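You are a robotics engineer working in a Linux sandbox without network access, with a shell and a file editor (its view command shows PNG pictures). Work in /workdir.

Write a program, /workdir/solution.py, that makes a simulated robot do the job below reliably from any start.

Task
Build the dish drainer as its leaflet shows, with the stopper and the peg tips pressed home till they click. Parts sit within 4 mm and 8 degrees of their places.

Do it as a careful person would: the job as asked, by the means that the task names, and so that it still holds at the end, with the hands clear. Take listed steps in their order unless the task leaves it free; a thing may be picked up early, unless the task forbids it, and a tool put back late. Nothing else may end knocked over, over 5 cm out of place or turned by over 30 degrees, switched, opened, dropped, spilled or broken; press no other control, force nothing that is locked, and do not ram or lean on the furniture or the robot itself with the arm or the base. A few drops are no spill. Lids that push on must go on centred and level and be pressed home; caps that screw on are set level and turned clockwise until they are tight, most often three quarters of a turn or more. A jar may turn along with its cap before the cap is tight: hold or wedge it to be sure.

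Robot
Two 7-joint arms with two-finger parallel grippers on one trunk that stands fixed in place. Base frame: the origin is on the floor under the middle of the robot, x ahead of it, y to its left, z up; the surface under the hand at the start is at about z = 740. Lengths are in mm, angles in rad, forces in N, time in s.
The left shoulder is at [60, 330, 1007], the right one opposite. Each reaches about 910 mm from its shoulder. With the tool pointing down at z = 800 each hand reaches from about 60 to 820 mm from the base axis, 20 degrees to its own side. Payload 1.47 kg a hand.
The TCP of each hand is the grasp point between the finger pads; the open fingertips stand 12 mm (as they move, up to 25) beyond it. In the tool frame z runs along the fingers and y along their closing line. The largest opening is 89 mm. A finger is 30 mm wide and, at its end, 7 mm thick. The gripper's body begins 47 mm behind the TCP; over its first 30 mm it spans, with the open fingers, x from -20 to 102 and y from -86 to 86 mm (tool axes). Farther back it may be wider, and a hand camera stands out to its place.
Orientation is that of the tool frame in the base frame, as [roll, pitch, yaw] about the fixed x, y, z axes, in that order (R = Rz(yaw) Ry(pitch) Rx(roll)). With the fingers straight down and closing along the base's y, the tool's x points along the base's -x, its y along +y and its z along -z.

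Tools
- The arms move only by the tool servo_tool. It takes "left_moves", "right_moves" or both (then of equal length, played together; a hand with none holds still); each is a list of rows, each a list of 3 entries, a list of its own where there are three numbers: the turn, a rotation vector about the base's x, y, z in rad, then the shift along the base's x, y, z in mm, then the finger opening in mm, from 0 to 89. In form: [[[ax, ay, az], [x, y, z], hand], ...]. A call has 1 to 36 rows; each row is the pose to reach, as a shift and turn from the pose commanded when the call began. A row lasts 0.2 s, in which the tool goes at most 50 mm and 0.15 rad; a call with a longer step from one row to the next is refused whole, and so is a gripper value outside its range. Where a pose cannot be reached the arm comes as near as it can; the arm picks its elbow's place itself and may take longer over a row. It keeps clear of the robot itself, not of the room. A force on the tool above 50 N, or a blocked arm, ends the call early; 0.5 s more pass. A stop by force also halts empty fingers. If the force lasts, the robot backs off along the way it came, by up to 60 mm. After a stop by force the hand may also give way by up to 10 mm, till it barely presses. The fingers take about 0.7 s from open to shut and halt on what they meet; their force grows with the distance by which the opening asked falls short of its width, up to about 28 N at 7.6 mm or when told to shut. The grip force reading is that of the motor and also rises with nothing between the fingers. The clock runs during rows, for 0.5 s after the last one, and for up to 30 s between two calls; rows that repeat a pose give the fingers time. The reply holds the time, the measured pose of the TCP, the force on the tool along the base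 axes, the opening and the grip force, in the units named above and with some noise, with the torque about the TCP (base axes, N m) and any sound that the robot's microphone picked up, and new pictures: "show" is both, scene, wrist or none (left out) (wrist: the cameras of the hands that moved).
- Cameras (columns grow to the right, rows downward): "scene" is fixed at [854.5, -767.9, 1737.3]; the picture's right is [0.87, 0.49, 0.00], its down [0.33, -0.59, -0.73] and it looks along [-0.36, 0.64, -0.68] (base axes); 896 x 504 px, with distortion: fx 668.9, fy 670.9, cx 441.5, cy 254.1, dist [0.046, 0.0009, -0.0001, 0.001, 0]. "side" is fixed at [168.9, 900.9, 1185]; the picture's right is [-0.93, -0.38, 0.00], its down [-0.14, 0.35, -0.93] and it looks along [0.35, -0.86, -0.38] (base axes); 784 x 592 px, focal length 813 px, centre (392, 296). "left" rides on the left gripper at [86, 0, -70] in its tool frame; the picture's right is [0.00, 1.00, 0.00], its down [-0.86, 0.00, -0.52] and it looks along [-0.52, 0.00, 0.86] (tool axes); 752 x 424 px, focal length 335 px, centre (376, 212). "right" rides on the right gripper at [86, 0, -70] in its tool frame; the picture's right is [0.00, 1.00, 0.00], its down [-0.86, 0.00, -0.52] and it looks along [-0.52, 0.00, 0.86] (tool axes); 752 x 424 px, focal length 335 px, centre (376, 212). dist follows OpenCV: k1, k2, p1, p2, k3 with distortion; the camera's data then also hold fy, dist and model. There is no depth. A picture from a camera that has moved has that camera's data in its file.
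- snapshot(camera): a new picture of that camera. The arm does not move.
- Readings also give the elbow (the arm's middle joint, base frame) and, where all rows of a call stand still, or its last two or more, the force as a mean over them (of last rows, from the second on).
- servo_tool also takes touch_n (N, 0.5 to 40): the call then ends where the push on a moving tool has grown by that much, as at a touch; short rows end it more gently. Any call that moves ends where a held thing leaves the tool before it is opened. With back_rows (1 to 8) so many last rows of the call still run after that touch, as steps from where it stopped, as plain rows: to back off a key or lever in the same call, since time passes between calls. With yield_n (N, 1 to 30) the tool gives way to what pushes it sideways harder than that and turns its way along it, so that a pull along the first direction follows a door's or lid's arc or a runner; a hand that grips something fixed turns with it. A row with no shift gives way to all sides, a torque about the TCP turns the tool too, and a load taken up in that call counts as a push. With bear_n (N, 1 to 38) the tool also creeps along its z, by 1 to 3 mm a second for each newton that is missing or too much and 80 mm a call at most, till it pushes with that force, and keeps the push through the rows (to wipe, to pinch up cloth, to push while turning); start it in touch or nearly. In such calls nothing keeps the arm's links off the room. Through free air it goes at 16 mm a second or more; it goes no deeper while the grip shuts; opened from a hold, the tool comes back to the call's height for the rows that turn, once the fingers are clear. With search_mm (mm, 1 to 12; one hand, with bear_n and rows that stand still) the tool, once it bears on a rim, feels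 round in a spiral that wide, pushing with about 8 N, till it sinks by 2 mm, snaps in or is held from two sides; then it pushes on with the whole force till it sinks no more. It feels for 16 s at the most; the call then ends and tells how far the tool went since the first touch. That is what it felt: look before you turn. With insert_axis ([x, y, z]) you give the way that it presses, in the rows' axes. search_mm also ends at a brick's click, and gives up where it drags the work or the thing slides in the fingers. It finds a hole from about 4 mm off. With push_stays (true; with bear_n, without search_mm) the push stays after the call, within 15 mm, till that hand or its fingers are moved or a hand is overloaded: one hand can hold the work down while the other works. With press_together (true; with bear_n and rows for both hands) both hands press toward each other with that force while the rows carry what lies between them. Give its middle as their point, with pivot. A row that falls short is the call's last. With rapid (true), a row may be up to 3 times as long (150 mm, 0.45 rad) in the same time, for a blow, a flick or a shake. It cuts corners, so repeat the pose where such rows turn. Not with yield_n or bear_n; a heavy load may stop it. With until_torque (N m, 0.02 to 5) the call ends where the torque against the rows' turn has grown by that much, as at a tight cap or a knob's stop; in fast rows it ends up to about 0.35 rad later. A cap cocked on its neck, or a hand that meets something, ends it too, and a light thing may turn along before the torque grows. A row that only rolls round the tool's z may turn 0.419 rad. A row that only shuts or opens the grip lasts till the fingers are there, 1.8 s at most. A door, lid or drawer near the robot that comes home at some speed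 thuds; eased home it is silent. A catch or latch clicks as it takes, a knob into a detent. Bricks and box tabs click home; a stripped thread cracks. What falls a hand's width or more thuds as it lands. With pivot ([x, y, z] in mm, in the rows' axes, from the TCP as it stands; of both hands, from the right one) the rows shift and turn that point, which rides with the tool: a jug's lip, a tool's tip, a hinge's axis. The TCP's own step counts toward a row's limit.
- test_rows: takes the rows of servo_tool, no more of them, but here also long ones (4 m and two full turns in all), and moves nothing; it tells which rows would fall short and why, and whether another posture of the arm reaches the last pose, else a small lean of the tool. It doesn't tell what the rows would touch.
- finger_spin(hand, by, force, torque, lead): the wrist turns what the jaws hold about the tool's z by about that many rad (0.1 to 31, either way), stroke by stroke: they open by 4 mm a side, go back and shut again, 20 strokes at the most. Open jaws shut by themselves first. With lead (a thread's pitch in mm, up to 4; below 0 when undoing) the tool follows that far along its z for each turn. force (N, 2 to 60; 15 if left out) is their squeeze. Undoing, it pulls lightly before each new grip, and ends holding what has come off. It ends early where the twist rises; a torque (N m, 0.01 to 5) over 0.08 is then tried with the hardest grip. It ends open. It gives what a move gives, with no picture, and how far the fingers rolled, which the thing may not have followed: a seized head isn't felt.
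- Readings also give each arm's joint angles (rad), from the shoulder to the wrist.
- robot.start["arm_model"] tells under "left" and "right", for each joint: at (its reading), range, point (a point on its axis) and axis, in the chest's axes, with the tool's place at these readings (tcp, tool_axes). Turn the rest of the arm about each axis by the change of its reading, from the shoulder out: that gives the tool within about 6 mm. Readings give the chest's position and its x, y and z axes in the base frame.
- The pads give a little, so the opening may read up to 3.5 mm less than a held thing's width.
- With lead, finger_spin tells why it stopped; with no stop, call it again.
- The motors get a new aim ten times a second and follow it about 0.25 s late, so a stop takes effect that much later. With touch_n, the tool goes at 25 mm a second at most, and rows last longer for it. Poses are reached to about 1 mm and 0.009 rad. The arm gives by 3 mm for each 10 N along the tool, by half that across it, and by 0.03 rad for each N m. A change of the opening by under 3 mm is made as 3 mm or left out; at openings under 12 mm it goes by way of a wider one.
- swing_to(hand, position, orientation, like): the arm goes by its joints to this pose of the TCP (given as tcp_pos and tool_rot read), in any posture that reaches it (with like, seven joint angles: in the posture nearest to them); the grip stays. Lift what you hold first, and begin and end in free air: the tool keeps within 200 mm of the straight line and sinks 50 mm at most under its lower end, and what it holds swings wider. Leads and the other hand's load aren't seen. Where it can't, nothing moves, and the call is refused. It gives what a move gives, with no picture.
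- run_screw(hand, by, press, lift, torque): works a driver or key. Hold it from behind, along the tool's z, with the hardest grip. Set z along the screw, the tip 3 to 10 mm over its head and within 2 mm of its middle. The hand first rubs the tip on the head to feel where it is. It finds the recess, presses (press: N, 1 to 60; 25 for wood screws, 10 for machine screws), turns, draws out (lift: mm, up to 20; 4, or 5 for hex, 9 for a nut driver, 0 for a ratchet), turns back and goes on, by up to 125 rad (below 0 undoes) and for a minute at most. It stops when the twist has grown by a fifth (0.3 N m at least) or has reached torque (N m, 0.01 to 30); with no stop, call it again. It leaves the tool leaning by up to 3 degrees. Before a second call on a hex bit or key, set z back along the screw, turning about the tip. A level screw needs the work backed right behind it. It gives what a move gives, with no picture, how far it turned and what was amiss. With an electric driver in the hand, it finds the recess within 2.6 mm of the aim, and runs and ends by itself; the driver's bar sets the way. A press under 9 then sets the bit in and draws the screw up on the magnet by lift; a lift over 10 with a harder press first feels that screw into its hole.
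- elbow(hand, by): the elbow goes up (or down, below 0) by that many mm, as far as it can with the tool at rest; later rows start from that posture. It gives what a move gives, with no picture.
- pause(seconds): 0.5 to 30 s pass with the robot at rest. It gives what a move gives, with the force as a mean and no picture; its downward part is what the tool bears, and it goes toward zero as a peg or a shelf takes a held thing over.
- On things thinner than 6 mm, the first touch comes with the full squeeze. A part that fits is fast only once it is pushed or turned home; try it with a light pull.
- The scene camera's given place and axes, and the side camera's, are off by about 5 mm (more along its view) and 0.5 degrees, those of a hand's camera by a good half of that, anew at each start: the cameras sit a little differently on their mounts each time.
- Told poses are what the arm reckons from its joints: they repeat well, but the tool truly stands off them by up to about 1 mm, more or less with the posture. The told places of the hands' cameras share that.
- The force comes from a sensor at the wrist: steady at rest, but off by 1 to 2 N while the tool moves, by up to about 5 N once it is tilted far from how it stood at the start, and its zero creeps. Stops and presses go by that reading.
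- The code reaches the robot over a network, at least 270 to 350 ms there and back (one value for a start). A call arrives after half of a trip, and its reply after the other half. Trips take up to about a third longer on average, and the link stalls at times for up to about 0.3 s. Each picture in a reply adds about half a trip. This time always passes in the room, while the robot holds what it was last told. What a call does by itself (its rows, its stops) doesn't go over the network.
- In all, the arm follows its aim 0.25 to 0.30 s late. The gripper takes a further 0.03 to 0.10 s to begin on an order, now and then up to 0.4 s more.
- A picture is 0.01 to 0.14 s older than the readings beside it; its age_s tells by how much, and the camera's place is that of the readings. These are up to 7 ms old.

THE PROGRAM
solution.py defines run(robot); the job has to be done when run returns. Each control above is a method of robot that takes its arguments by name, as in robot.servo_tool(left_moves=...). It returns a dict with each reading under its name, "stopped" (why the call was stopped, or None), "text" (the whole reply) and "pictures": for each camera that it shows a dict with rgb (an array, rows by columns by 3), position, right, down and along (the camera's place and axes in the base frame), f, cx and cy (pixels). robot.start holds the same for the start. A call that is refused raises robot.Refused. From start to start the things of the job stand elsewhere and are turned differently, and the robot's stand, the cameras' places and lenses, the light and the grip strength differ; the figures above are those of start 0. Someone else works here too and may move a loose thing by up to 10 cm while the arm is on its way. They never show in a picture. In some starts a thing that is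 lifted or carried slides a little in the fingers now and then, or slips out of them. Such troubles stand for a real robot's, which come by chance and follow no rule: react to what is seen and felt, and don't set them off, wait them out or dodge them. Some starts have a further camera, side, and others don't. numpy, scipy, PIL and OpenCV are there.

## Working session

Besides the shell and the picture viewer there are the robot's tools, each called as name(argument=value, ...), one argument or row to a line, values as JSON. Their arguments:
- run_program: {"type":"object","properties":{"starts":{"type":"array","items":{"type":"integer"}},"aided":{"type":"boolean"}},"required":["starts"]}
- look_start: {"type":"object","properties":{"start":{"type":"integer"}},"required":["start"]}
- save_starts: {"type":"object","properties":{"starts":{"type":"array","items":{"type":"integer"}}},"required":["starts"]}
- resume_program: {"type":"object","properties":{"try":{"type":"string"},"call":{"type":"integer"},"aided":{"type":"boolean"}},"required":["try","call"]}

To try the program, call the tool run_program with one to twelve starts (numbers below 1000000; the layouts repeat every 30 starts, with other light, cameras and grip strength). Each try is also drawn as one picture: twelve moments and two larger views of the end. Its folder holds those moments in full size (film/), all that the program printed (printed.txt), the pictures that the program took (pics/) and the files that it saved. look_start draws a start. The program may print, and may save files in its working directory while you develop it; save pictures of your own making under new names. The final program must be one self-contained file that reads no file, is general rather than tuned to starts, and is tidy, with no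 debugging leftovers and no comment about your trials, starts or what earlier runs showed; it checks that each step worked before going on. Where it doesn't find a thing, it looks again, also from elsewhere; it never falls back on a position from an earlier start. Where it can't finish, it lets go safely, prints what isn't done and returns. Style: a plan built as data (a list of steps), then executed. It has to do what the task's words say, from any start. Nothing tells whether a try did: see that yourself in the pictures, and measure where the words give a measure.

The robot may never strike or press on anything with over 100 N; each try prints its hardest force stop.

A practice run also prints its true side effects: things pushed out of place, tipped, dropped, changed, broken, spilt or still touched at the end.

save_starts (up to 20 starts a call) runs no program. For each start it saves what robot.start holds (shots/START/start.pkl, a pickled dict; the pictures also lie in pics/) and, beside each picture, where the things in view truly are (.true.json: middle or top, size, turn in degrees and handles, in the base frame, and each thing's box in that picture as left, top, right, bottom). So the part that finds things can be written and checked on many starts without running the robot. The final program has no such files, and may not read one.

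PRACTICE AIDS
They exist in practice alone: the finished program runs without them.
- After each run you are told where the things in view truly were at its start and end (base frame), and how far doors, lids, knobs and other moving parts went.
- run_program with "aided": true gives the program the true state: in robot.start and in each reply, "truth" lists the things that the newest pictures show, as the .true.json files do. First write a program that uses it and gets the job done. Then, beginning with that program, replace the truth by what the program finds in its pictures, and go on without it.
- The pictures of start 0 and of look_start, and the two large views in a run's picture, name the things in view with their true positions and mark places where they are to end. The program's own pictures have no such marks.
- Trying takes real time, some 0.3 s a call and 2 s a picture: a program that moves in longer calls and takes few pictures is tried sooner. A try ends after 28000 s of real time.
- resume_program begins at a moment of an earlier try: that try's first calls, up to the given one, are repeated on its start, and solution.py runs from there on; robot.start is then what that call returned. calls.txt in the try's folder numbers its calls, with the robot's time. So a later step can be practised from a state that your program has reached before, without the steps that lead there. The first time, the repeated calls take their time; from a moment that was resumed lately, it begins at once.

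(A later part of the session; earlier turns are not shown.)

```bash
cd /workdir; cat src/40_hand.py src/50_plan.py src/60_room.py
```

```text
# ---------------------------------------------------------------- the hands

class Trouble(Exception):
    """Something did not go as planned."""


def heading_of(tool):
    """The way a tool's camera side faces, from its closing line."""
    return math.atan2(tool[0, 1], -tool[1, 1])


def raised(T, by):
    return shift(z=by) @ T


class Hand:
    """An arm with its gripper and camera. T is the measured pose of its tool, aim the commanded one."""

    def __init__(self, robot, name, side):
        self.robot, self.name, self.side = robot, name, side
        start = robot.start
        self.shoulder = np.add(start["chest position"], start["arm_model"][name]["point"][0])
        self.heard, self.other = "", None
        self.read(start)
        self.aim, self.asked = self.T, min(self.opening, 89.0)
        camera = start["pictures"][name]
        axes = Rotation.from_matrix(np.array([camera["right"], camera["down"], camera["along"]]).T)
        self.mount = inverse(self.T) @ pose(camera["position"], axes.as_matrix())
        self.home = upright(*self.shoulder + (250, 215 * side, 10), 40 * DEG * side) @ FINGERS_DOWN

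    def read(self, reply):
        def reading(name):
            return np.array(reply[f"{self.name}_{name}"], float)

        self.T = pose(reading("tcp_pos"), Rotation.from_euler("xyz", reading("tool_rot")).as_matrix())
        self.opening, self.force = float(reading("opening")), reading("ft_force")
        self.elbow, joints = reading("elbow"), reading("joint angles")
        forearm = self.wrist(self.T) - self.elbow
        self.wound = max(abs(joints[0]), abs(joints[2]), abs(joints[4])) > 1.45 or joints[5] < 0
        rough = math.atan2(forearm[1], forearm[0]) + self.side * joints[6]
        self.heading = rough + wrap(heading_of(self.T) - rough)
        self.heard += " " + str(reply.get("heard", ""))

    def boxes(self):
        return ([box.moved(self.T) for box in finger_boxes(self.opening) + body_boxes(self.opening)]
                + [Box.along(self.wrist(self.T), self.elbow, 55)])

    @staticmethod
    def wrist(tool):
        return apply(tool, (0, 0, -247))

    def facing(self, point):
        x, y, _ = point - self.shoulder
        return math.atan2(y, x)

    def bearing(self, tool):
        return self.facing(self.wrist(tool))

    def spin(self, tool):
        """How far the wrist is wound from its middle."""
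        return wrap(heading_of(tool) - self.bearing(tool))

    def reach(self, tool):
        """How far the arm is from being stretched, and from being folded up."""
        x, y, z = apply(inverse(tool), self.shoulder) + (0, 0, 247)
        span = math.hypot(math.hypot(x, y) - 76, z)
        return 644 - span, span - 235

    def within_reach(self, tool):
        """The nearest pose at the same height that the arm reaches with ease."""
        for _ in range(60):
            far, near = self.reach(tool)
            if min(far, near) > 8:
                break
            tool = shift(*unit((tool[:3, 3] - self.shoulder) * (1, 1, 0)) * math.copysign(5, far - near)) @ tool
        return tool

    def leg(self, start, heading, end):
        """The pose as a function of the share of the way, and the turn in all. The wrist never winds past its end."""
        swing = wrap(heading_of(end) - heading)
        if abs(swing) > 0.3:
            swing = self.bearing(end) + self.spin(end) - heading
        lean = rotvec(inverse(start) @ turn(z=-swing) @ end)

        def at(share):
            rotation = (turn(z=share * swing) @ start @ turn(*share * lean))[:3, :3]
            return pose(start[:3, 3] + share * (end[:3, 3] - start[:3, 3]), rotation)

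        return at, swing, abs(swing) + norm(lean)

    def poses(self, waypoints, step, start=None):
        """Poses along the waypoints, at most step apart: a list for each leg."""
        here, heading = (self.aim, self.heading) if start is None else (start, self.bearing(start) + self.spin(start))
        legs = []
        for there in waypoints:
            at, swing, angle = self.leg(here, heading, there)
            n = 1 + int((norm(there[:3, 3] - here[:3, 3]) + 110 * angle) / step)
            legs.append([at((k + 1) / n) for k in range(n)])
            here, heading = there, heading + swing
        return legs

    def rows(self, poses):
        return [[rotvec(T @ inverse(self.aim)).tolist(), (T[:3, 3] - self.aim[:3, 3]).tolist(), self.asked] for T in poses]

    def can_follow(self, waypoints):
        poses = sum(self.poses(waypoints, 200), [])
        rows, last = self.rows(poses), np.zeros(3)
        for row in rows:
            axis = unit(np.array(row[0]))
            last = row[0] + axis * 2 * math.pi * round((last - row[0]) @ axis / (2 * math.pi))
            row[0] = last.tolist()
        return "fall short" not in self.robot.test_rows(**{f"{self.name}_moves": rows[:36]})["text"]

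    def play(self, poses, **options):
        """One call of the servo. Tells whether it ran to its end."""
        reply = self.robot.servo_tool(**{f"{self.name}_moves": self.rows(poses)}, **options)
        self.read(reply)
        off = untwist(inverse(poses[-1]) @ self.T)
        if reply["stopped"] or "bear_n" in options or norm(off[:3]) > 3 or norm(off[3:]) > 0.03:
            self.aim = self.T
        else:
            self.aim = poses[-1] @ twist(0.2 * off) if norm(self.force) < 3 else poses[-1]
        return not reply["stopped"]

    def is_at(self, target):
        return norm(self.T[:3, 3] - target[:3, 3]) < 4 and norm(rotvec(inverse(target) @ self.T)) < 0.04

    def move(self, target, step=45.0):
        """Go straight to a pose through free air, easing in and out."""
        for _ in range(2):
            at, _, angle = self.leg(self.aim, self.heading, target)
            distance = norm(target[:3, 3] - self.aim[:3, 3])
            calls = 1 + int(max(angle / 2.8, distance / (21 * step)))
            n = 1 + int(1.5 * max(distance / step, angle / 0.14) / calls)
            shares = np.minimum(np.arange(1, n + 2) / n, 1)
            for k in range(calls):
                if not self.play([at((k + s * s * (3 - 2 * s)) / calls) for s in shares]):
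                    raise Trouble(f"the {self.name} hand was stopped on its way")
            if self.is_at(target):
                return
        raise Trouble(f"the {self.name} hand fell short of its aim")

    def feel(self, target, force, step=4.0):
        """Go slowly to a pose. Tells whether it got there without meeting this force."""
        at = self.leg(self.aim, self.heading, target)[0]
        n = min(36, 1 + int(norm(target[:3, 3] - self.aim[:3, 3]) / step))
        return self.play([at((k + 1) / n) for k in range(n)], touch_n=force)

    def press(self, force, **options):
        """Bear straight down with this force, and ease off again."""
        self.play([self.aim] * 7, bear_n=force, insert_axis=[0, 0, -1], **options)

    def grip(self, opening, at=None):
        self.asked = float(min(max(opening, 0), 89))
        self.play([self.aim if at is None else at] * 4)

    def look(self):
        return View(self, self.robot.snapshot(camera=self.name)["pictures"][self.name])

    def viewpoint(self, target, distance, heading=0.0, tilt=0.0):
        """The tool pose from which the camera looks straight at a point."""
        tool = turn(z=heading) @ turn(y=-tilt) @ FINGERS_DOWN
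        return shift(*target - apply(tool @ self.mount, (0, 0, distance))) @ tool

    def unwind(self):
        """At home, take the posture from which the most is in reach."""
        with suppress(self.robot.Refused):
            self.read(self.robot.swing_to(
                hand=self.name, position=self.home[:3, 3].tolist(), like=[-0.7, -0.3, 0, 2.15, 0, 1.25, 0],
                orientation=Rotation.from_matrix(self.home[:3, :3]).as_euler("xyz").tolist()))
        self.aim = self.home

    def clearance(self, tool, opening, cloud, load=()):
        """The least distance between a cloud of points and the hand, its load and its forearm at this pose."""
        local = apply(inverse(tool), cloud)
        boxes = finger_boxes(opening) + body_boxes(opening) + list(load)
        ahead = max(box.T[2, 3] + norm(box.half) for box in boxes)
        near = local[(np.abs(local[:, :2]) < 160).all(axis=1) & (local[:, 2] < ahead + 30)]
        gap = min([40.0] + [box.distance(near).min() for box in boxes if len(near)])
        wrist = self.wrist(tool)
        high, arm = cloud[cloud[:, 2] > min(wrist[2], self.shoulder[2]) - 110] - wrist, self.shoulder - wrist
        if len(high):
            along = np.clip(high @ arm / (arm @ arm), 0, 1)
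            gap = min(gap, np.linalg.norm(high - along[:, None] * arm, axis=1).min() - 65)
        return float(gap)


# ---------------------------------------------------------------- the plan

@dataclass(eq=False)
class Step:
    """Put a part at its place on the tray. It meets its seat entry above that; on lists the steps it rests on."""
    words: str
    kind: Kind
    place: np.ndarray
    entry: float
    on: tuple = ()
    press: float = 12.0
    clicks: bool = False


STOPPER_STEP = Step("stopper in the drain", STOPPER, upright(*DRAIN, 5.5), 4.7, press=30, clicks=True)
RAIL_STEPS = tuple(Step(f"rail {k + 1} on its pins", RAIL, upright(RAIL_X, y, FLOOR), 14) for k, y in enumerate((RAIL_Y, -RAIL_Y)))
HOOP_STEPS = tuple(Step(f"hoop {k + 1} in the rails", HOOP, upright(RAIL_X + x, 0, FLOOR, math.pi / 2), 20, RAIL_STEPS)
                   for k, x in enumerate(HOLES))
HOLDER_STEP = Step("cutlery holder in its seat", HOLDER, upright(*SEAT, FLOOR, math.pi / 2), 9.5)
DIVIDER_STEPS = tuple(Step(f"divider {k + 1} in the holder", DIVIDER, HOLDER_STEP.place @ upright(x, 0, 4.3, math.pi / 2), 96, (HOLDER_STEP,))
                      for k, x in enumerate((18, -18)))
PEG_STEPS = tuple(Step(f"peg {k + 1} in its socket", PEG, upright(*p, FLOOR), 23) for k, p in enumerate(SOCKETS))
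TIP_STEPS = tuple(Step(f"tip {k + 1} on its peg", TIP, peg.place @ shift(z=102), 13, (peg,), press=30, clicks=True)
                  for k, peg in enumerate(PEG_STEPS))

PLAN = [STOPPER_STEP, *RAIL_STEPS, *HOOP_STEPS, HOLDER_STEP, *DIVIDER_STEPS, *PEG_STEPS, *TIP_STEPS]


# ---------------------------------------------------------------- what stands where, and the ways between

WORK_AREA = (170, -540), (970, 570)
STOCK = [(RAIL, 2), (HOLDER, 1), (HOOP_RACK, 1), (PEG_BLOCK, 1), (STOPPER, 1), (TIP, 3)]


def doubt(across, height=0.3, lean=0.0, yaw=0.0):
    """The doubt about a standing thing's pose, from mm and degrees."""
    return np.array([across, across, height, lean * DEG, lean * DEG, yaw * DEG])


def level(T):
    """The pose stood upright."""
    return upright(*T[:3, 3], yaw_of(T))


class Room:
    def __init__(self):
        self.things, self.shunned = [], []

    def boxes(self, *without):
        return [box for thing in self.things if thing not in without for box in thing.boxes()]

    def cloud(self, *without):
        return np.vstack([apply(thing.T, thing.kind.skin) for thing in self.things if thing not in without])

    def all(self, kind):
        return [thing for thing in self.things if thing.kind is kind]

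    def is_vacant(self, kind, T, *without, give=1.5):
        points = apply(T, kind.skin[::1 + len(kind.skin) // 400])
        return kind.bottom(T) > TABLE_Z - 1 - give and all(box.distance(points).min() > -give for box in self.boxes(*without))

    def refresh(self, thing, views, sigma, frame=None):
        """Measure a thing anew about where it was, and give the fit."""
        sigma = sigma * (1, 1, 1, 1, 1, bool(thing.kind.folds) or frame is not None)
        found = fit(thing.kind, thing.T, views, sigma, frame, self.boxes(thing))
        if found.proves(thing.kind):
            thing.T = found.T
        return found

    def carried_by(self, host):
        return [thing for thing in self.things if thing.host is host]

    def sightings(self, kind, survey, yaws, without, leniency):
        """Yields the poses at which the survey shows a thing of this kind that is not known yet, the clearest first."""
        sigma, hiding = doubt(3, yaw=2 if kind.folds else 0), self.boxes(*without)
        likely = (T for _, T in islice(survey.search(kind, yaws=yaws), 80) if self.is_vacant(kind, T, *without))
        for _ in range(4):
            fits = [fit(kind, T, survey.views, sigma, hiding=hiding) for T in islice(likely, 6)]
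            for found in sorted(fits, key=Fit.merit, reverse=True):
                if found.proves(kind, leniency) and self.is_vacant(kind, found.T, *without):
                    yield found.T

    def locate(self, thing, survey, yaws=None, leniency=1.0):
        """Find a thing in a survey; a rack counts only if its parts are seen in it. Tells whether it was found."""
        kind, parts = thing.kind, self.carried_by(thing)

        def fullness(T):
            hiding = [box.moved(T) for box in kind.solids]
            return np.mean([fit(part.kind, T @ part.local, survey.views, doubt(1, lean=1), hiding=hiding).support for part in parts])

        for T in self.sightings(kind, survey, yaws, [thing] + parts, leniency):
            if kind in RACKED and parts:
                score, T = max(((fullness(T @ half), T @ half) for half in kind.turns()), key=lambda pair: pair[0])
                if score < 0.3:
                    continue
            thing.T = T
            return True
        return False

    def settle(self, thing, views, guesses, spread):
        """The best fit of a part that may lie any way, from guesses that are off by about spread."""
        kind, hiding = thing.kind, self.boxes(thing)
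        sigma = np.r_[np.ones(3), np.full(3, 2 / kind.size) * (1, 1, bool(kind.folds))]
        for share, keep in ((1, 6), (0.6, 3), (0.25, 1)):
            fits = [fit(kind, T, views, share * spread * sigma, T @ kind.middle, hiding) for T in guesses]
            fits = sorted((f for f in fits if self.is_vacant(kind, f.T, thing, *self.all(LEAFLET), give=1 + spread)),
                          key=Fit.gain, reverse=True)[:keep]
            guesses = [f.T for f in fits]
        return fits[0] if fits else Fit(thing.T)

    def hunches(self, kind, views, middle):
        """Yields lists of poses at which the views may show a fallen part, the lowest attitudes first."""
        if kind is HOOP:
            yield Survey(views, middle[:2] - 330, middle[:2] + 330).wires(hoop_wire(17, 6), self.boxes())
        rests = kind.rests()
        searches = [(views, rests[:3] + [pose()])]
        searches += [([view], [raised(rest, lift) for rest in rests]) for lift in (0, 30) for view in views[:2] if kind is not HOOP]
        for group, poses in searches:
            survey = Survey(group, middle[:2] - 250, middle[:2] + 250)
            hints = [hint for T in poses for hint in islice(survey.search(kind, T), 3) if self.is_vacant(kind, hint[1], give=7)]
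            yield [T for _, T in sorted(hints, key=lambda hint: -hint[0])[:16]]

    def discover(self, thing, views, middle):
        """The best fit that the views give of a part that may lie anywhere about a point."""
        best = self.settle(thing, views, [thing.T], 5)
        for guesses in self.hunches(thing.kind, views, middle):
            if best.merit() > 0.6:
                break
            best = max(best, self.settle(thing, views, guesses, 5), key=Fit.gain)
            print("   tier", len(guesses), xyy(best.T @ thing.kind.middle), round(best.support, 2), best.count)
        return best

    def revise(self, views, middle):
        """Bring what stands around a point up to date."""
        survey = Survey(views, middle[:2] - 330, middle[:2] + 330)
        for thing in self.things:
            if not thing.host and thing.stands() and norm(thing.T[:3, 3] - middle) < 250:
                if self.refresh(thing, views, doubt(1.5, yaw=0.7)).disproves(thing.kind):
                    self.locate(thing, survey, yaw_of(thing.T) + np.arange(-35, 35) * DEG if thing.kind.folds == 1 else None)

    def spot(self, kind, survey, yaws=None, leniency=1.0):
        """Add one more thing of a kind, if the survey shows it."""
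        thing = Thing(kind, pose())
        family = [thing] + [Thing(k, local, thing) for k, local in RACKED.get(kind, ())]
        self.things += family
        if self.locate(thing, survey, yaws, leniency):
            return thing
        del self.things[-len(family):]
        return None

    def strain(self, hand, tool, lift):
        """What it costs the arm to be at this pose and to rise from it."""
        (far, near), (far_up, near_up) = hand.reach(tool), hand.reach(raised(tool, lift))
        ease, spin = min(far, near, far_up, near_up), abs(hand.spin(tool))
        if ease < 0 or spin > 130 * DEG:
            return math.inf
        shunned = sum(5 for other, T in self.shunned if other is hand and norm(untwist(inverse(T) @ tool) / (40, 40, 40, .5, .5, .5)) < 1)
        across = max(0, -hand.side * tool[1, 3] - 60) / 100
        return (spin / 1.3) ** 2 + max(0, 40 - ease) / 15 + max(0, -hand.reach(raised(tool, lift + 90))[0]) / 30 + across + shunned

    def route(self, hand, start, target, opening, load=None, held=None):
        """Waypoints from start to target, up, across and down, as low as is safe. load is held at that pose in the tool."""
        cloud = np.vstack([self.cloud(load)] + [box.skin(25) for box in hand.other.boxes()])
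        boxes = [box.moved(held) for box in load.kind.solids] if load else []

        def free(start, way, least):
            return all(min(hand.reach(T)) >= -3 and hand.clearance(T, opening, cloud, boxes) >= least
                       for leg in hand.poses(way, 20 if least >= 10 else 7, start) for T in leg)

        def climb(T, height):
            least = min(10, hand.clearance(T, opening, cloud, boxes) - 1.5)
            for aside in [np.zeros(3), *circle(40, 0, n=8), *circle(90, 0, n=8)]:
                low = shift(*aside) @ T
                way = [low, hand.within_reach(raised(low, height - T[2, 3]))]
                if free(T, way, least) and hand.clearance(way[1], opening, cloud, boxes) >= 20:
                    return way
            return None

        base = max(max(T[2, 3], T[2, 3] + TABLE_Z + 60 - lowest(boxes + finger_boxes(opening), T)) for T in (start, target))
        for height in base + np.arange(0, 260, 25):
            up, down = climb(start, height), climb(target, height)
            for pull in (0, 80, 160, -80) if up and down else ():
                middle = hand.poses([down[1]], 5, up[1])[0]
                across = [shift(x=-pull) @ middle[len(middle) // 2], down[1]] if pull else [down[1]]
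                if free(up[1], across, 20):
                    way = [start] + up + across + [down[0], target]
                    return [b for a, b in zip(way, way[1:]) if not np.allclose(a, b, atol=1e-3)]
        raise Trouble(f"there is no free way for the {hand.name} hand")
```

```bash
cd /workdir; cat src/65_choice.py; sed -n 1,250p src/70_job.py
```

```text
# ---------------------------------------------------------------- which hand takes a part, and how

@dataclass
class Handling:
    """How a hand takes a part: pick and place are its like poses at either end.

    place is None if the part is to be passed on; meeting is the other hand's pose if it comes from there.
    """
    cost: float
    hand: Hand
    grasp: Grasp
    pick: np.ndarray
    place: np.ndarray = None
    meeting: np.ndarray = None


def by_cost(option):
    return option.cost


class Planner:
    """Chooses the grasps that bring a part to its goal."""
    LIMIT = 40.0

    def __init__(self, room, hands, thing, goal, entry):
        self.room, self.hands, self.thing, self.kind = room, hands, thing, thing.kind
        self.goal, self.entry, self.cloud = level(goal), entry, room.cloud(thing)

    def best_turn(self, hand, grasp, T, turns, lift, limit):
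        """The cheapest of a part's like poses for this grasp, and its cost."""
        best = limit, None
        jaws = Box.between((-PAD_HALF, -grasp.opening / 2, -20), (PAD_HALF, grasp.opening / 2, fingertip(grasp.width) - 3))
        options = [(self.room.strain(hand, T @ half @ grasp.tool, lift), half) for half in turns]
        for cost, half in sorted(options, key=lambda option: option[0]):
            if cost >= best[0]:
                break
            tools = [raised(T @ half @ grasp.tool, up) for up in (0, lift / 2, lift)]
            tools += [] if grasp.usual else [T @ half @ grasp.backed(by) for by in (20, 40, 60)]
            gap = min(hand.clearance(tool, grasp.opening, self.cloud, () if grasp.usual else [jaws]) for tool in tools)
            cost += 12 / min(gap, 12) - 1 if gap > 1 else 12 - gap
            if gap > -2.5 and cost < best[0]:
                best = cost, half
        return best

    def placing(self, hand, grasp, limit):
        """The cost of putting the part down with this grasp, and its turn there."""
        more = 0
        if not grasp.usual:
            tilt = tilt_of(grasp.tool)
            more = 2 * slant(tilt) + 10 * abs(grasp.tool[2, 1])
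            if not -46 < tilt < 76:
                return limit, None
        lift = max(self.entry + 25, self.kind.lift(grasp))
        cost, place = self.best_turn(hand, grasp, self.goal, self.kind.turns(), lift, limit - more)
        return more + cost, place

    def first(self):
        """The best way to take the part from where it is."""
        return (self.thing.stands() and self.usual_pick()) or self.odd_pick()

    def usual_pick(self):
        best, limit = None, self.LIMIT
        for grasp, hand in product(sorted(self.kind.grasps, key=by_cost), self.hands):
            cost, pick = self.best_turn(hand, grasp, level(self.thing.T), self.kind.turns(), self.kind.lift(grasp), limit - grasp.cost)
            more, place = (0, None) if pick is None else self.placing(hand, grasp, limit - grasp.cost - cost)
            if place is not None:
                limit = grasp.cost + cost + more
                best = Handling(limit, hand, grasp, pick, place)
        return best

    def odd_pick(self):
        picks, best, limit, passings = [], None, 2 * self.LIMIT, 0
        for grasp, hand in product(self.kind.odd_grasps(self.thing.T), self.hands):
            cost, pick = self.best_turn(hand, grasp, self.thing.T, [pose()], self.kind.lift(grasp), self.LIMIT)
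            if pick is not None:
                picks.append(Handling(grasp.cost + cost, hand, grasp, pick))
        for option in sorted(picks, key=by_cost):
            more, place = self.placing(option.hand, option.grasp, limit - option.cost)
            if place is not None:
                limit = option.cost + more
                best = replace(option, cost=limit, place=place)
            if not self.kind.small and option.cost + 3 < limit and passings < 20:
                passings += 1
                for onward in self.passes(option.hand, option.grasp, limit - option.cost)[:1]:
                    limit = option.cost + onward.cost
                    best = replace(option, cost=limit)
        return best

    @cached_property
    def takings(self):
        """The grasps with which a hand may take the part over: to put it down, or to pass it back."""
        kind, options = self.kind, []
        likes = kind.turns()[::1 if kind.folds else 3]
        likes += [like @ kind.flip for like in likes if kind.reversible]
        for hand, grasp in product(self.hands, kind.grasps):
            cost, place = self.placing(hand, grasp, self.LIMIT)
            options += [Handling(grasp.cost + cost, hand, grasp, like, place) for like in likes if place is not None]
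        for hand, side in product(self.hands, (1, -1)):
            lying = shift(z=2 * TABLE_Z) @ turn(x=side * math.pi / 2)
            options += [Handling(grasp.cost + 8, hand, grasp, pose()) for grasp in kind.odd_grasps(lying, (0, 30, -30), [6])]
        return sorted(options, key=by_cost)

    def passes(self, giver, hold, limit, last=False):
        """Ways for the other hand to take over from this grasp, the cheapest first."""
        found = []
        body = np.vstack([box.skin(12) for box in finger_boxes(hold.opening) + body_boxes(hold.opening)])
        for option in self.takings:
            if option.hand is giver or option.cost >= limit or (last and option.place is None):
                continue
            boxes = finger_boxes(option.grasp.opening) + body_boxes(option.grasp.opening)
            points = apply(inverse(option.pick @ option.grasp.tool) @ hold.tool, body)
            gap = min(box.distance(points).min() for box in boxes)
            if gap < 10:
                continue
            cost, meeting = self.meeting(giver, hold.tool, option.pick @ option.grasp.tool)
            cost += option.cost + 60 / min(gap, 40)
            if option.place is None and cost < limit:
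                cost += min([back.cost for back in self.passes(option.hand, option.grasp, limit - cost, last=True)], default=math.inf)
            if cost < limit:
                found.append(replace(option, cost=cost, meeting=meeting))
                limit = min(limit, cost + 2)
        return sorted(found, key=by_cost)

    def lowered(self, handling, held):
        """The giver's pose for a meeting, as near over the table as there is room for."""
        taker, grasp = handling.hand, handling.grasp
        for drop in (150, 120, 90, 60, 30):
            giving = raised(handling.meeting, -drop)
            tools = [(taker.other, giving)] + [(taker, giving @ held @ handling.pick @ grasp.backed(by)) for by in (0, 60)]
            load = [box.moved(held) for box in self.kind.solids]
            if (lowest(load, giving) > TABLE_Z + 50 and taker.other.clearance(giving, 0, self.cloud, load) > 25
                    and all(self.room.strain(hand, tool, 0) < 6 and hand.clearance(tool, 60, self.cloud) > 25
                            and lowest(body_boxes(60), tool) > TABLE_Z + 60 for hand, tool in tools)):
                return giving
        return handling.meeting

    def meeting(self, giver, giving, taking):
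        """The easiest pose before the chest for a hand that gives a part, and its cost; the grasps are in the part's frame."""
        angle, normal = math.acos(np.clip(giving[:3, 2] @ taking[:3, 2], -1, 1)), np.cross(giving[:3, 2], taking[:3, 2])
        normal = unit(normal + 1e-4 * giving[:3, 1])
        between = pose((giving[:3, 3] + taking[:3, 3]) / 2, np.c_[normal, np.cross(giving[:3, 2], normal), giving[:3, 2]])
        facing = turn(z=(1 - giver.side) * math.pi / 2) @ FINGERS_DOWN
        best = math.inf, None
        for yaw, forward, share in product((0, -30, 30), (0, 25, 50), (1 / 2, 1 / 3, 2 / 3)):
            part = (upright(giver.shoulder[0] + 380, 0, giver.shoulder[2], yaw * DEG) @ turn(y=-forward * DEG)
                    @ facing @ turn(x=-share * angle) @ inverse(between))
            tools = (giver, part @ giving), (giver.other, part @ taking)
            cost = sum(self.room.strain(hand, tool, 0) + 3 * tool[2, 1] ** 4 + max(0, -tool[2, 0]) for hand, tool in tools)
            if cost < best[0]:
                best = cost, part @ giving
        return best


# ---------------------------------------------------------------- the job

LOOKOUTS = [np.array([x, y, TABLE_Z]) for x in (420, 740) for y in (0, -320, 320)]


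class Job:
    def __init__(self, robot):
        self.robot = robot
        self.hands = left, right = Hand(robot, "left", 1), Hand(robot, "right", -1)
        left.other, right.other = right, left
        self.room, self.tray, self.placed = Room(), None, {}

    def load(self, hand):
        return next(iter(self.room.carried_by(hand)), None)

    def way(self, hand, target):
        if not self.tray:
            return [target]
        load = self.load(hand)
        return self.room.route(hand, hand.aim, target, max(hand.opening, hand.asked), load, load and load.local)

    def park(self, hand):
        if not hand.is_at(hand.home):
            for waypoint in self.way(hand, hand.home):
                hand.move(waypoint)
            hand.unwind()

    def travel(self, hand, target):
        if not self.load(hand.other):
            self.park(hand.other)
        if hand.wound and not self.load(hand):
            self.park(hand)
        way = self.way(hand, target)
        if way and not hand.can_follow(way):
            self.park(hand)
            way = self.way(hand, target)
        for waypoint in way:
            hand.move(waypoint)

    def try_travel(self, hand, target, margin=15):
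        """Go to a pose if that is in reach and clear by this margin. Tells whether the hand is there."""
        load = self.load(hand)
        cloud = self.room.cloud(load)
        if min(hand.reach(target)) < 0 or hand.clearance(target, max(hand.opening, hand.asked), cloud) < margin:
            return False
        with suppress(Trouble):
            for _ in range(2):
                way = self.way(hand, target)
                if not way or hand.can_follow(way):
                    for waypoint in way:
                        hand.move(waypoint)
                    return True
                if hand.is_at(hand.home):
                    break
                self.park(hand)
        return False

    def look_at(self, hand, point, distance, heading=0.0, tilt=0.0):
        self.travel(hand, hand.within_reach(hand.viewpoint(point, distance, heading, tilt * DEG)))
        return hand.look()

    def review(self, point, distance):
        """Pictures of a point from up to four sides, taken from this distance where there is room for it."""
        hand, views = min(self.hands, key=lambda h: norm(h.shoulder - point)), []
        with suppress(Trouble):
            self.park(hand.other)
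        hand.asked = 89.0
        for spin, tilt in ((0, 31), (60, 8), (-60, 8), (20, 55)):
            heading = hand.facing(point) + hand.side * spin * DEG
            for farther in (0, 50, 100, 160):
                tool = hand.within_reach(hand.viewpoint(point, distance + farther, heading, tilt * DEG))
                if self.try_travel(hand, tool, 25):
                    views.append(hand.look())
                    break
        return views

    def survey(self):
        """Find the tray and everything around it."""
        room, views = self.room, []
        for hand in self.hands:
            hand.asked = 14.0
            self.park(hand)
        for heading in (0, -20, 20):
            views += [self.look_at(hand, (x, y * hand.side, TABLE_Z), distance, heading * DEG, tilt) for hand in self.hands
                      for x, y, distance, tilt in ((400, 370, 400, 31), (400, 150, 400, 31), (700, 130, 430, 51), (700, 340, 430, 51))]
            self.tray = room.spot(TRAY, Survey(views, *WORK_AREA), np.arange(-125, -55, 1.0) * DEG, leniency=1.6)
            if self.tray:
                break
        else:
            raise Trouble("the tray is nowhere to be seen")
        for hand in self.hands[::-1]:
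            views += self.calibrate(hand, views)
        behind = apply(self.tray.T, (0, 200, 0))[:2]
        room.spot(LEAFLET, Survey(views, behind - (130, 230), behind + (260, 230)), yaw_of(self.tray.T) + np.arange(-30, 30, 1.0) * DEG)
        for point in [None] + LOOKOUTS:
            survey = Survey(views if point is None else self.review(point, 330), *WORK_AREA)
            for kind, wanted in STOCK:
                for _ in range(wanted - len(room.all(kind))):
                    room.spot(kind, survey)
            if all(len(room.all(kind)) == wanted for kind, wanted in STOCK):
                return

    def calibrate(self, hand, earlier):
        middle = self.tray.T[:3, 3]
        views = [self.look_at(hand, middle, distance, hand.facing(middle) + hand.side * spin * DEG, tilt)
                 for distance, spin, tilt in ((310, -95, 0), (300, -30, 25), (310, 95, 0), (330, 20, 55))]
        self.tray.T = fit(TRAY, self.tray.T, views + [view for view in earlier if view.hand is hand], doubt(5, 1, 0.1, 1),
                          mount_sigma=(3, 3, 3, 0.006, 0.006, 0.006)).T
        return views

    def follow_tray(self, view):
        seen = fit(TRAY, self.tray.T, [view], doubt(1, 0.2, yaw=0.2), hiding=self.room.boxes(self.tray))
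        if seen.count >= 100 and seen.support >= 0.6:
            self.tray.T = seen.T
        elif seen.count >= 200 and seen.support < 0.25:
            raise Trouble("the tray is not where it was")

    def view_from_aside(self, hand, point):
        """A list with a picture of a point at a hand, taken along its closing line by the other hand; empty if none can be had."""
        other, options = hand.other, []
        for distance, side, angle, (about, tilt) in product((320, 390, 460), (1, -1), (50, 75, 120), ((0, -20), (180, 80))):
            tool = other.viewpoint(point, distance, heading_of(hand.T) + (side * angle + about) * DEG, tilt * DEG)
            options.append((distance / 100 + abs(angle - 90) / 45 + self.room.strain(other, tool, 0), tool))
        for cost, tool in sorted(options, key=lambda option: option[0]):
            if cost < math.inf and self.try_travel(other, tool):
                view = other.look()
                seen = fit(TRAY, self.tray.T, [view], doubt(1.5, 0.5, yaw=0.3), hiding=self.room.boxes(self.tray))
                if seen.proves(TRAY):
                    view.tool = self.tray.T @ inverse(seen.T) @ view.tool
                self.park(other)
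                return [view]
        return []

    def goal(self, step):
        """The place of a step's part, going by the parts that it rests on."""
        nominal = self.tray.T @ step.place
        offs = [untwist(inverse(nominal) @ self.placed[under].T @ inverse(under.place) @ step.place)
                for under in step.on if under in self.placed]
        return nominal @ twist(np.mean(offs, axis=0)) if offs else nominal

    def is_home(self, step, thing):
        off = inverse(self.goal(step)) @ thing.T
        askew = abs(wrap(yaw_of(off), math.pi)) if step.kind.folds else 0
        return norm(off[:2, 3]) < 3 and abs(off[2, 3]) < 2.5 and max(askew, lean_of(off)) < 7 * DEG

    def recognise(self, thing, views):
        """Look for a part in the free places of the racks and of the tray. Tells whether it is in one."""
        room, kind = self.room, thing.kind
        seats = [(rack, rack.T @ half @ local) for rack in room.things for k, local in RACKED.get(rack.kind, ()) if k is kind
                 for half in rack.kind.turns()]
        seats += [(self.tray, self.goal(step)) for step in PLAN if step.kind is kind and step not in self.placed]
        fits = [(fit(kind, T, views, doubt(0.7, 3, 1.5, 0.5 * bool(kind.folds)), hiding=room.boxes()), host) for host, T in seats
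                if all(norm(other.T[:3, 3] - T[:3, 3]) > 10 for other in room.all(kind))]
        found, host = max(fits, key=lambda pair: pair[0].merit(), default=(Fit(thing.T), None))
        if found.is_sure():
            thing.attach(host)
            thing.T = found.T
        return found.is_sure()

    def inspect(self, kind, T):
        """Look from close by how a part lies, and give the fit."""
        room, thing = self.room, Thing(kind, T)
        room.things.append(thing)
        views = self.review(thing.middle(), max(190, 1.4 * kind.size))
        room.things.remove(thing)
        if not views:
            return Fit(T)
        guesses = [T, T @ kind.flip]
        if kind.small:
            guesses += [upright(*thing.middle(), yaw * DEG) @ turn(y=lean * DEG) @ inverse(kind.middle)
                        for lean in (0, 45, 90, 115) for yaw in (range(0, 360, 30) if lean else [0])]
        found = room.settle(thing, views, guesses, 2.5)
        frame = shift(*apply(found.T, kind.middle[:3, 3]))
        flat = fit(kind, kind.laid_flat(found.T), views, doubt(1.5, 1.5, yaw=1.5), frame, room.boxes())
        print("   inspected", xyy(found.T @ kind.middle), round(found.support, 2), found.count, 'flat', round(flat.support,2))
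        if found.count and flat.support > found.support - 0.04:
            found = flat
        NOTES.append((kind.name,found.T,[v.n for v in views],[(t.kind.name,t.T) for t in room.things]))
        return replace(found, T=found.T @ kind.flip) if kind.reversible and found.T[2, 2] < 0 else found

    def search(self, thing):
        """Look for a part around its last place, then all over the table. Tells whether it was found."""
        room, best = self.room, Fit(thing.T)
        thing.attach(None)
        room.things = [other for other in room.things if other is not thing]
        for point in [np.r_[thing.middle()[:2], TABLE_Z]] + LOOKOUTS:
            views = self.review(point, 350)
            if not views:
                continue
            room.revise(views, point)
            views = [view.ignoring(room.things) for view in views]
            NOTES.append((thing.kind.name,thing.T,[v.n for v in views],[(t.kind.name,t.T) for t in room.things]))
            if self.recognise(thing, views):
                break
            hunch = room.discover(thing, views, point)
            if hunch.proves(thing.kind):
                best = max(best, self.inspect(thing.kind, hunch.T), key=Fit.merit)
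            if best.is_sure():
                thing.T = best.T
                break
        else:
            thing.T = best.T
            if not best.proves(thing.kind, 0.85):
                print("  LOST", thing.kind.name)
                return False
        room.things.append(thing)
        print("  FOUND", thing.kind.name, xyy(thing.T @ thing.kind.middle), thing.host and thing.host.kind.name)
        for step in PLAN:
            if step.kind is thing.kind and step not in self.placed and self.is_home(step, thing):
                self.placed[step] = thing
        return True

    def loose(self, kind):
        """The parts still to be placed: first those fallen onto the tray, then those that stand ready, then the rest."""
        def rank(thing):
            x, y, _ = apply(inverse(self.tray.T), thing.middle())
            return 0 if abs(x) < 200 and abs(y) < 130 else 1 if thing.stands() else 2

        things = [thing for thing in self.room.all(kind) if thing not in self.placed.values()]
        return sorted(things, key=lambda thing: (rank(thing), thing.T[0, 3]))

    def choose(self, step):
        """The part to take for a step, and how."""
        options = []
        for thing in self.loose(step.kind):
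            handling = Planner(self.room, self.hands, thing, self.goal(step), step.entry).first()
            if handling and handling.cost < 25:
                return thing, handling
            options += [(thing, handling)] if handling else []
        return min(options, key=lambda option: option[1].cost, default=(None, None))

    def carry_out(self, step):
        for _ in range(6):
            if step in self.placed or any(under not in self.placed for under in step.on):
                return
            print(step.words)
            thing, handling = self.choose(step)
            if not thing:
                print("  TROUBLE no part or no grasp")
                if not self.search(next(iter(self.loose(step.kind)), Thing(step.kind, self.tray.T))):
                    return
                continue
            attempts = [Attempt(self, step, thing, handling)]
            try:
                attempts[0].pick()
                while attempts[-1].turn is None:
                    attempts.append(attempts[-1].offer(last=len(attempts) > 1))
                    attempts[-1].pick(giver=attempts[-2])
                attempts[-1].put()
                attempts[-1].let_go()
```

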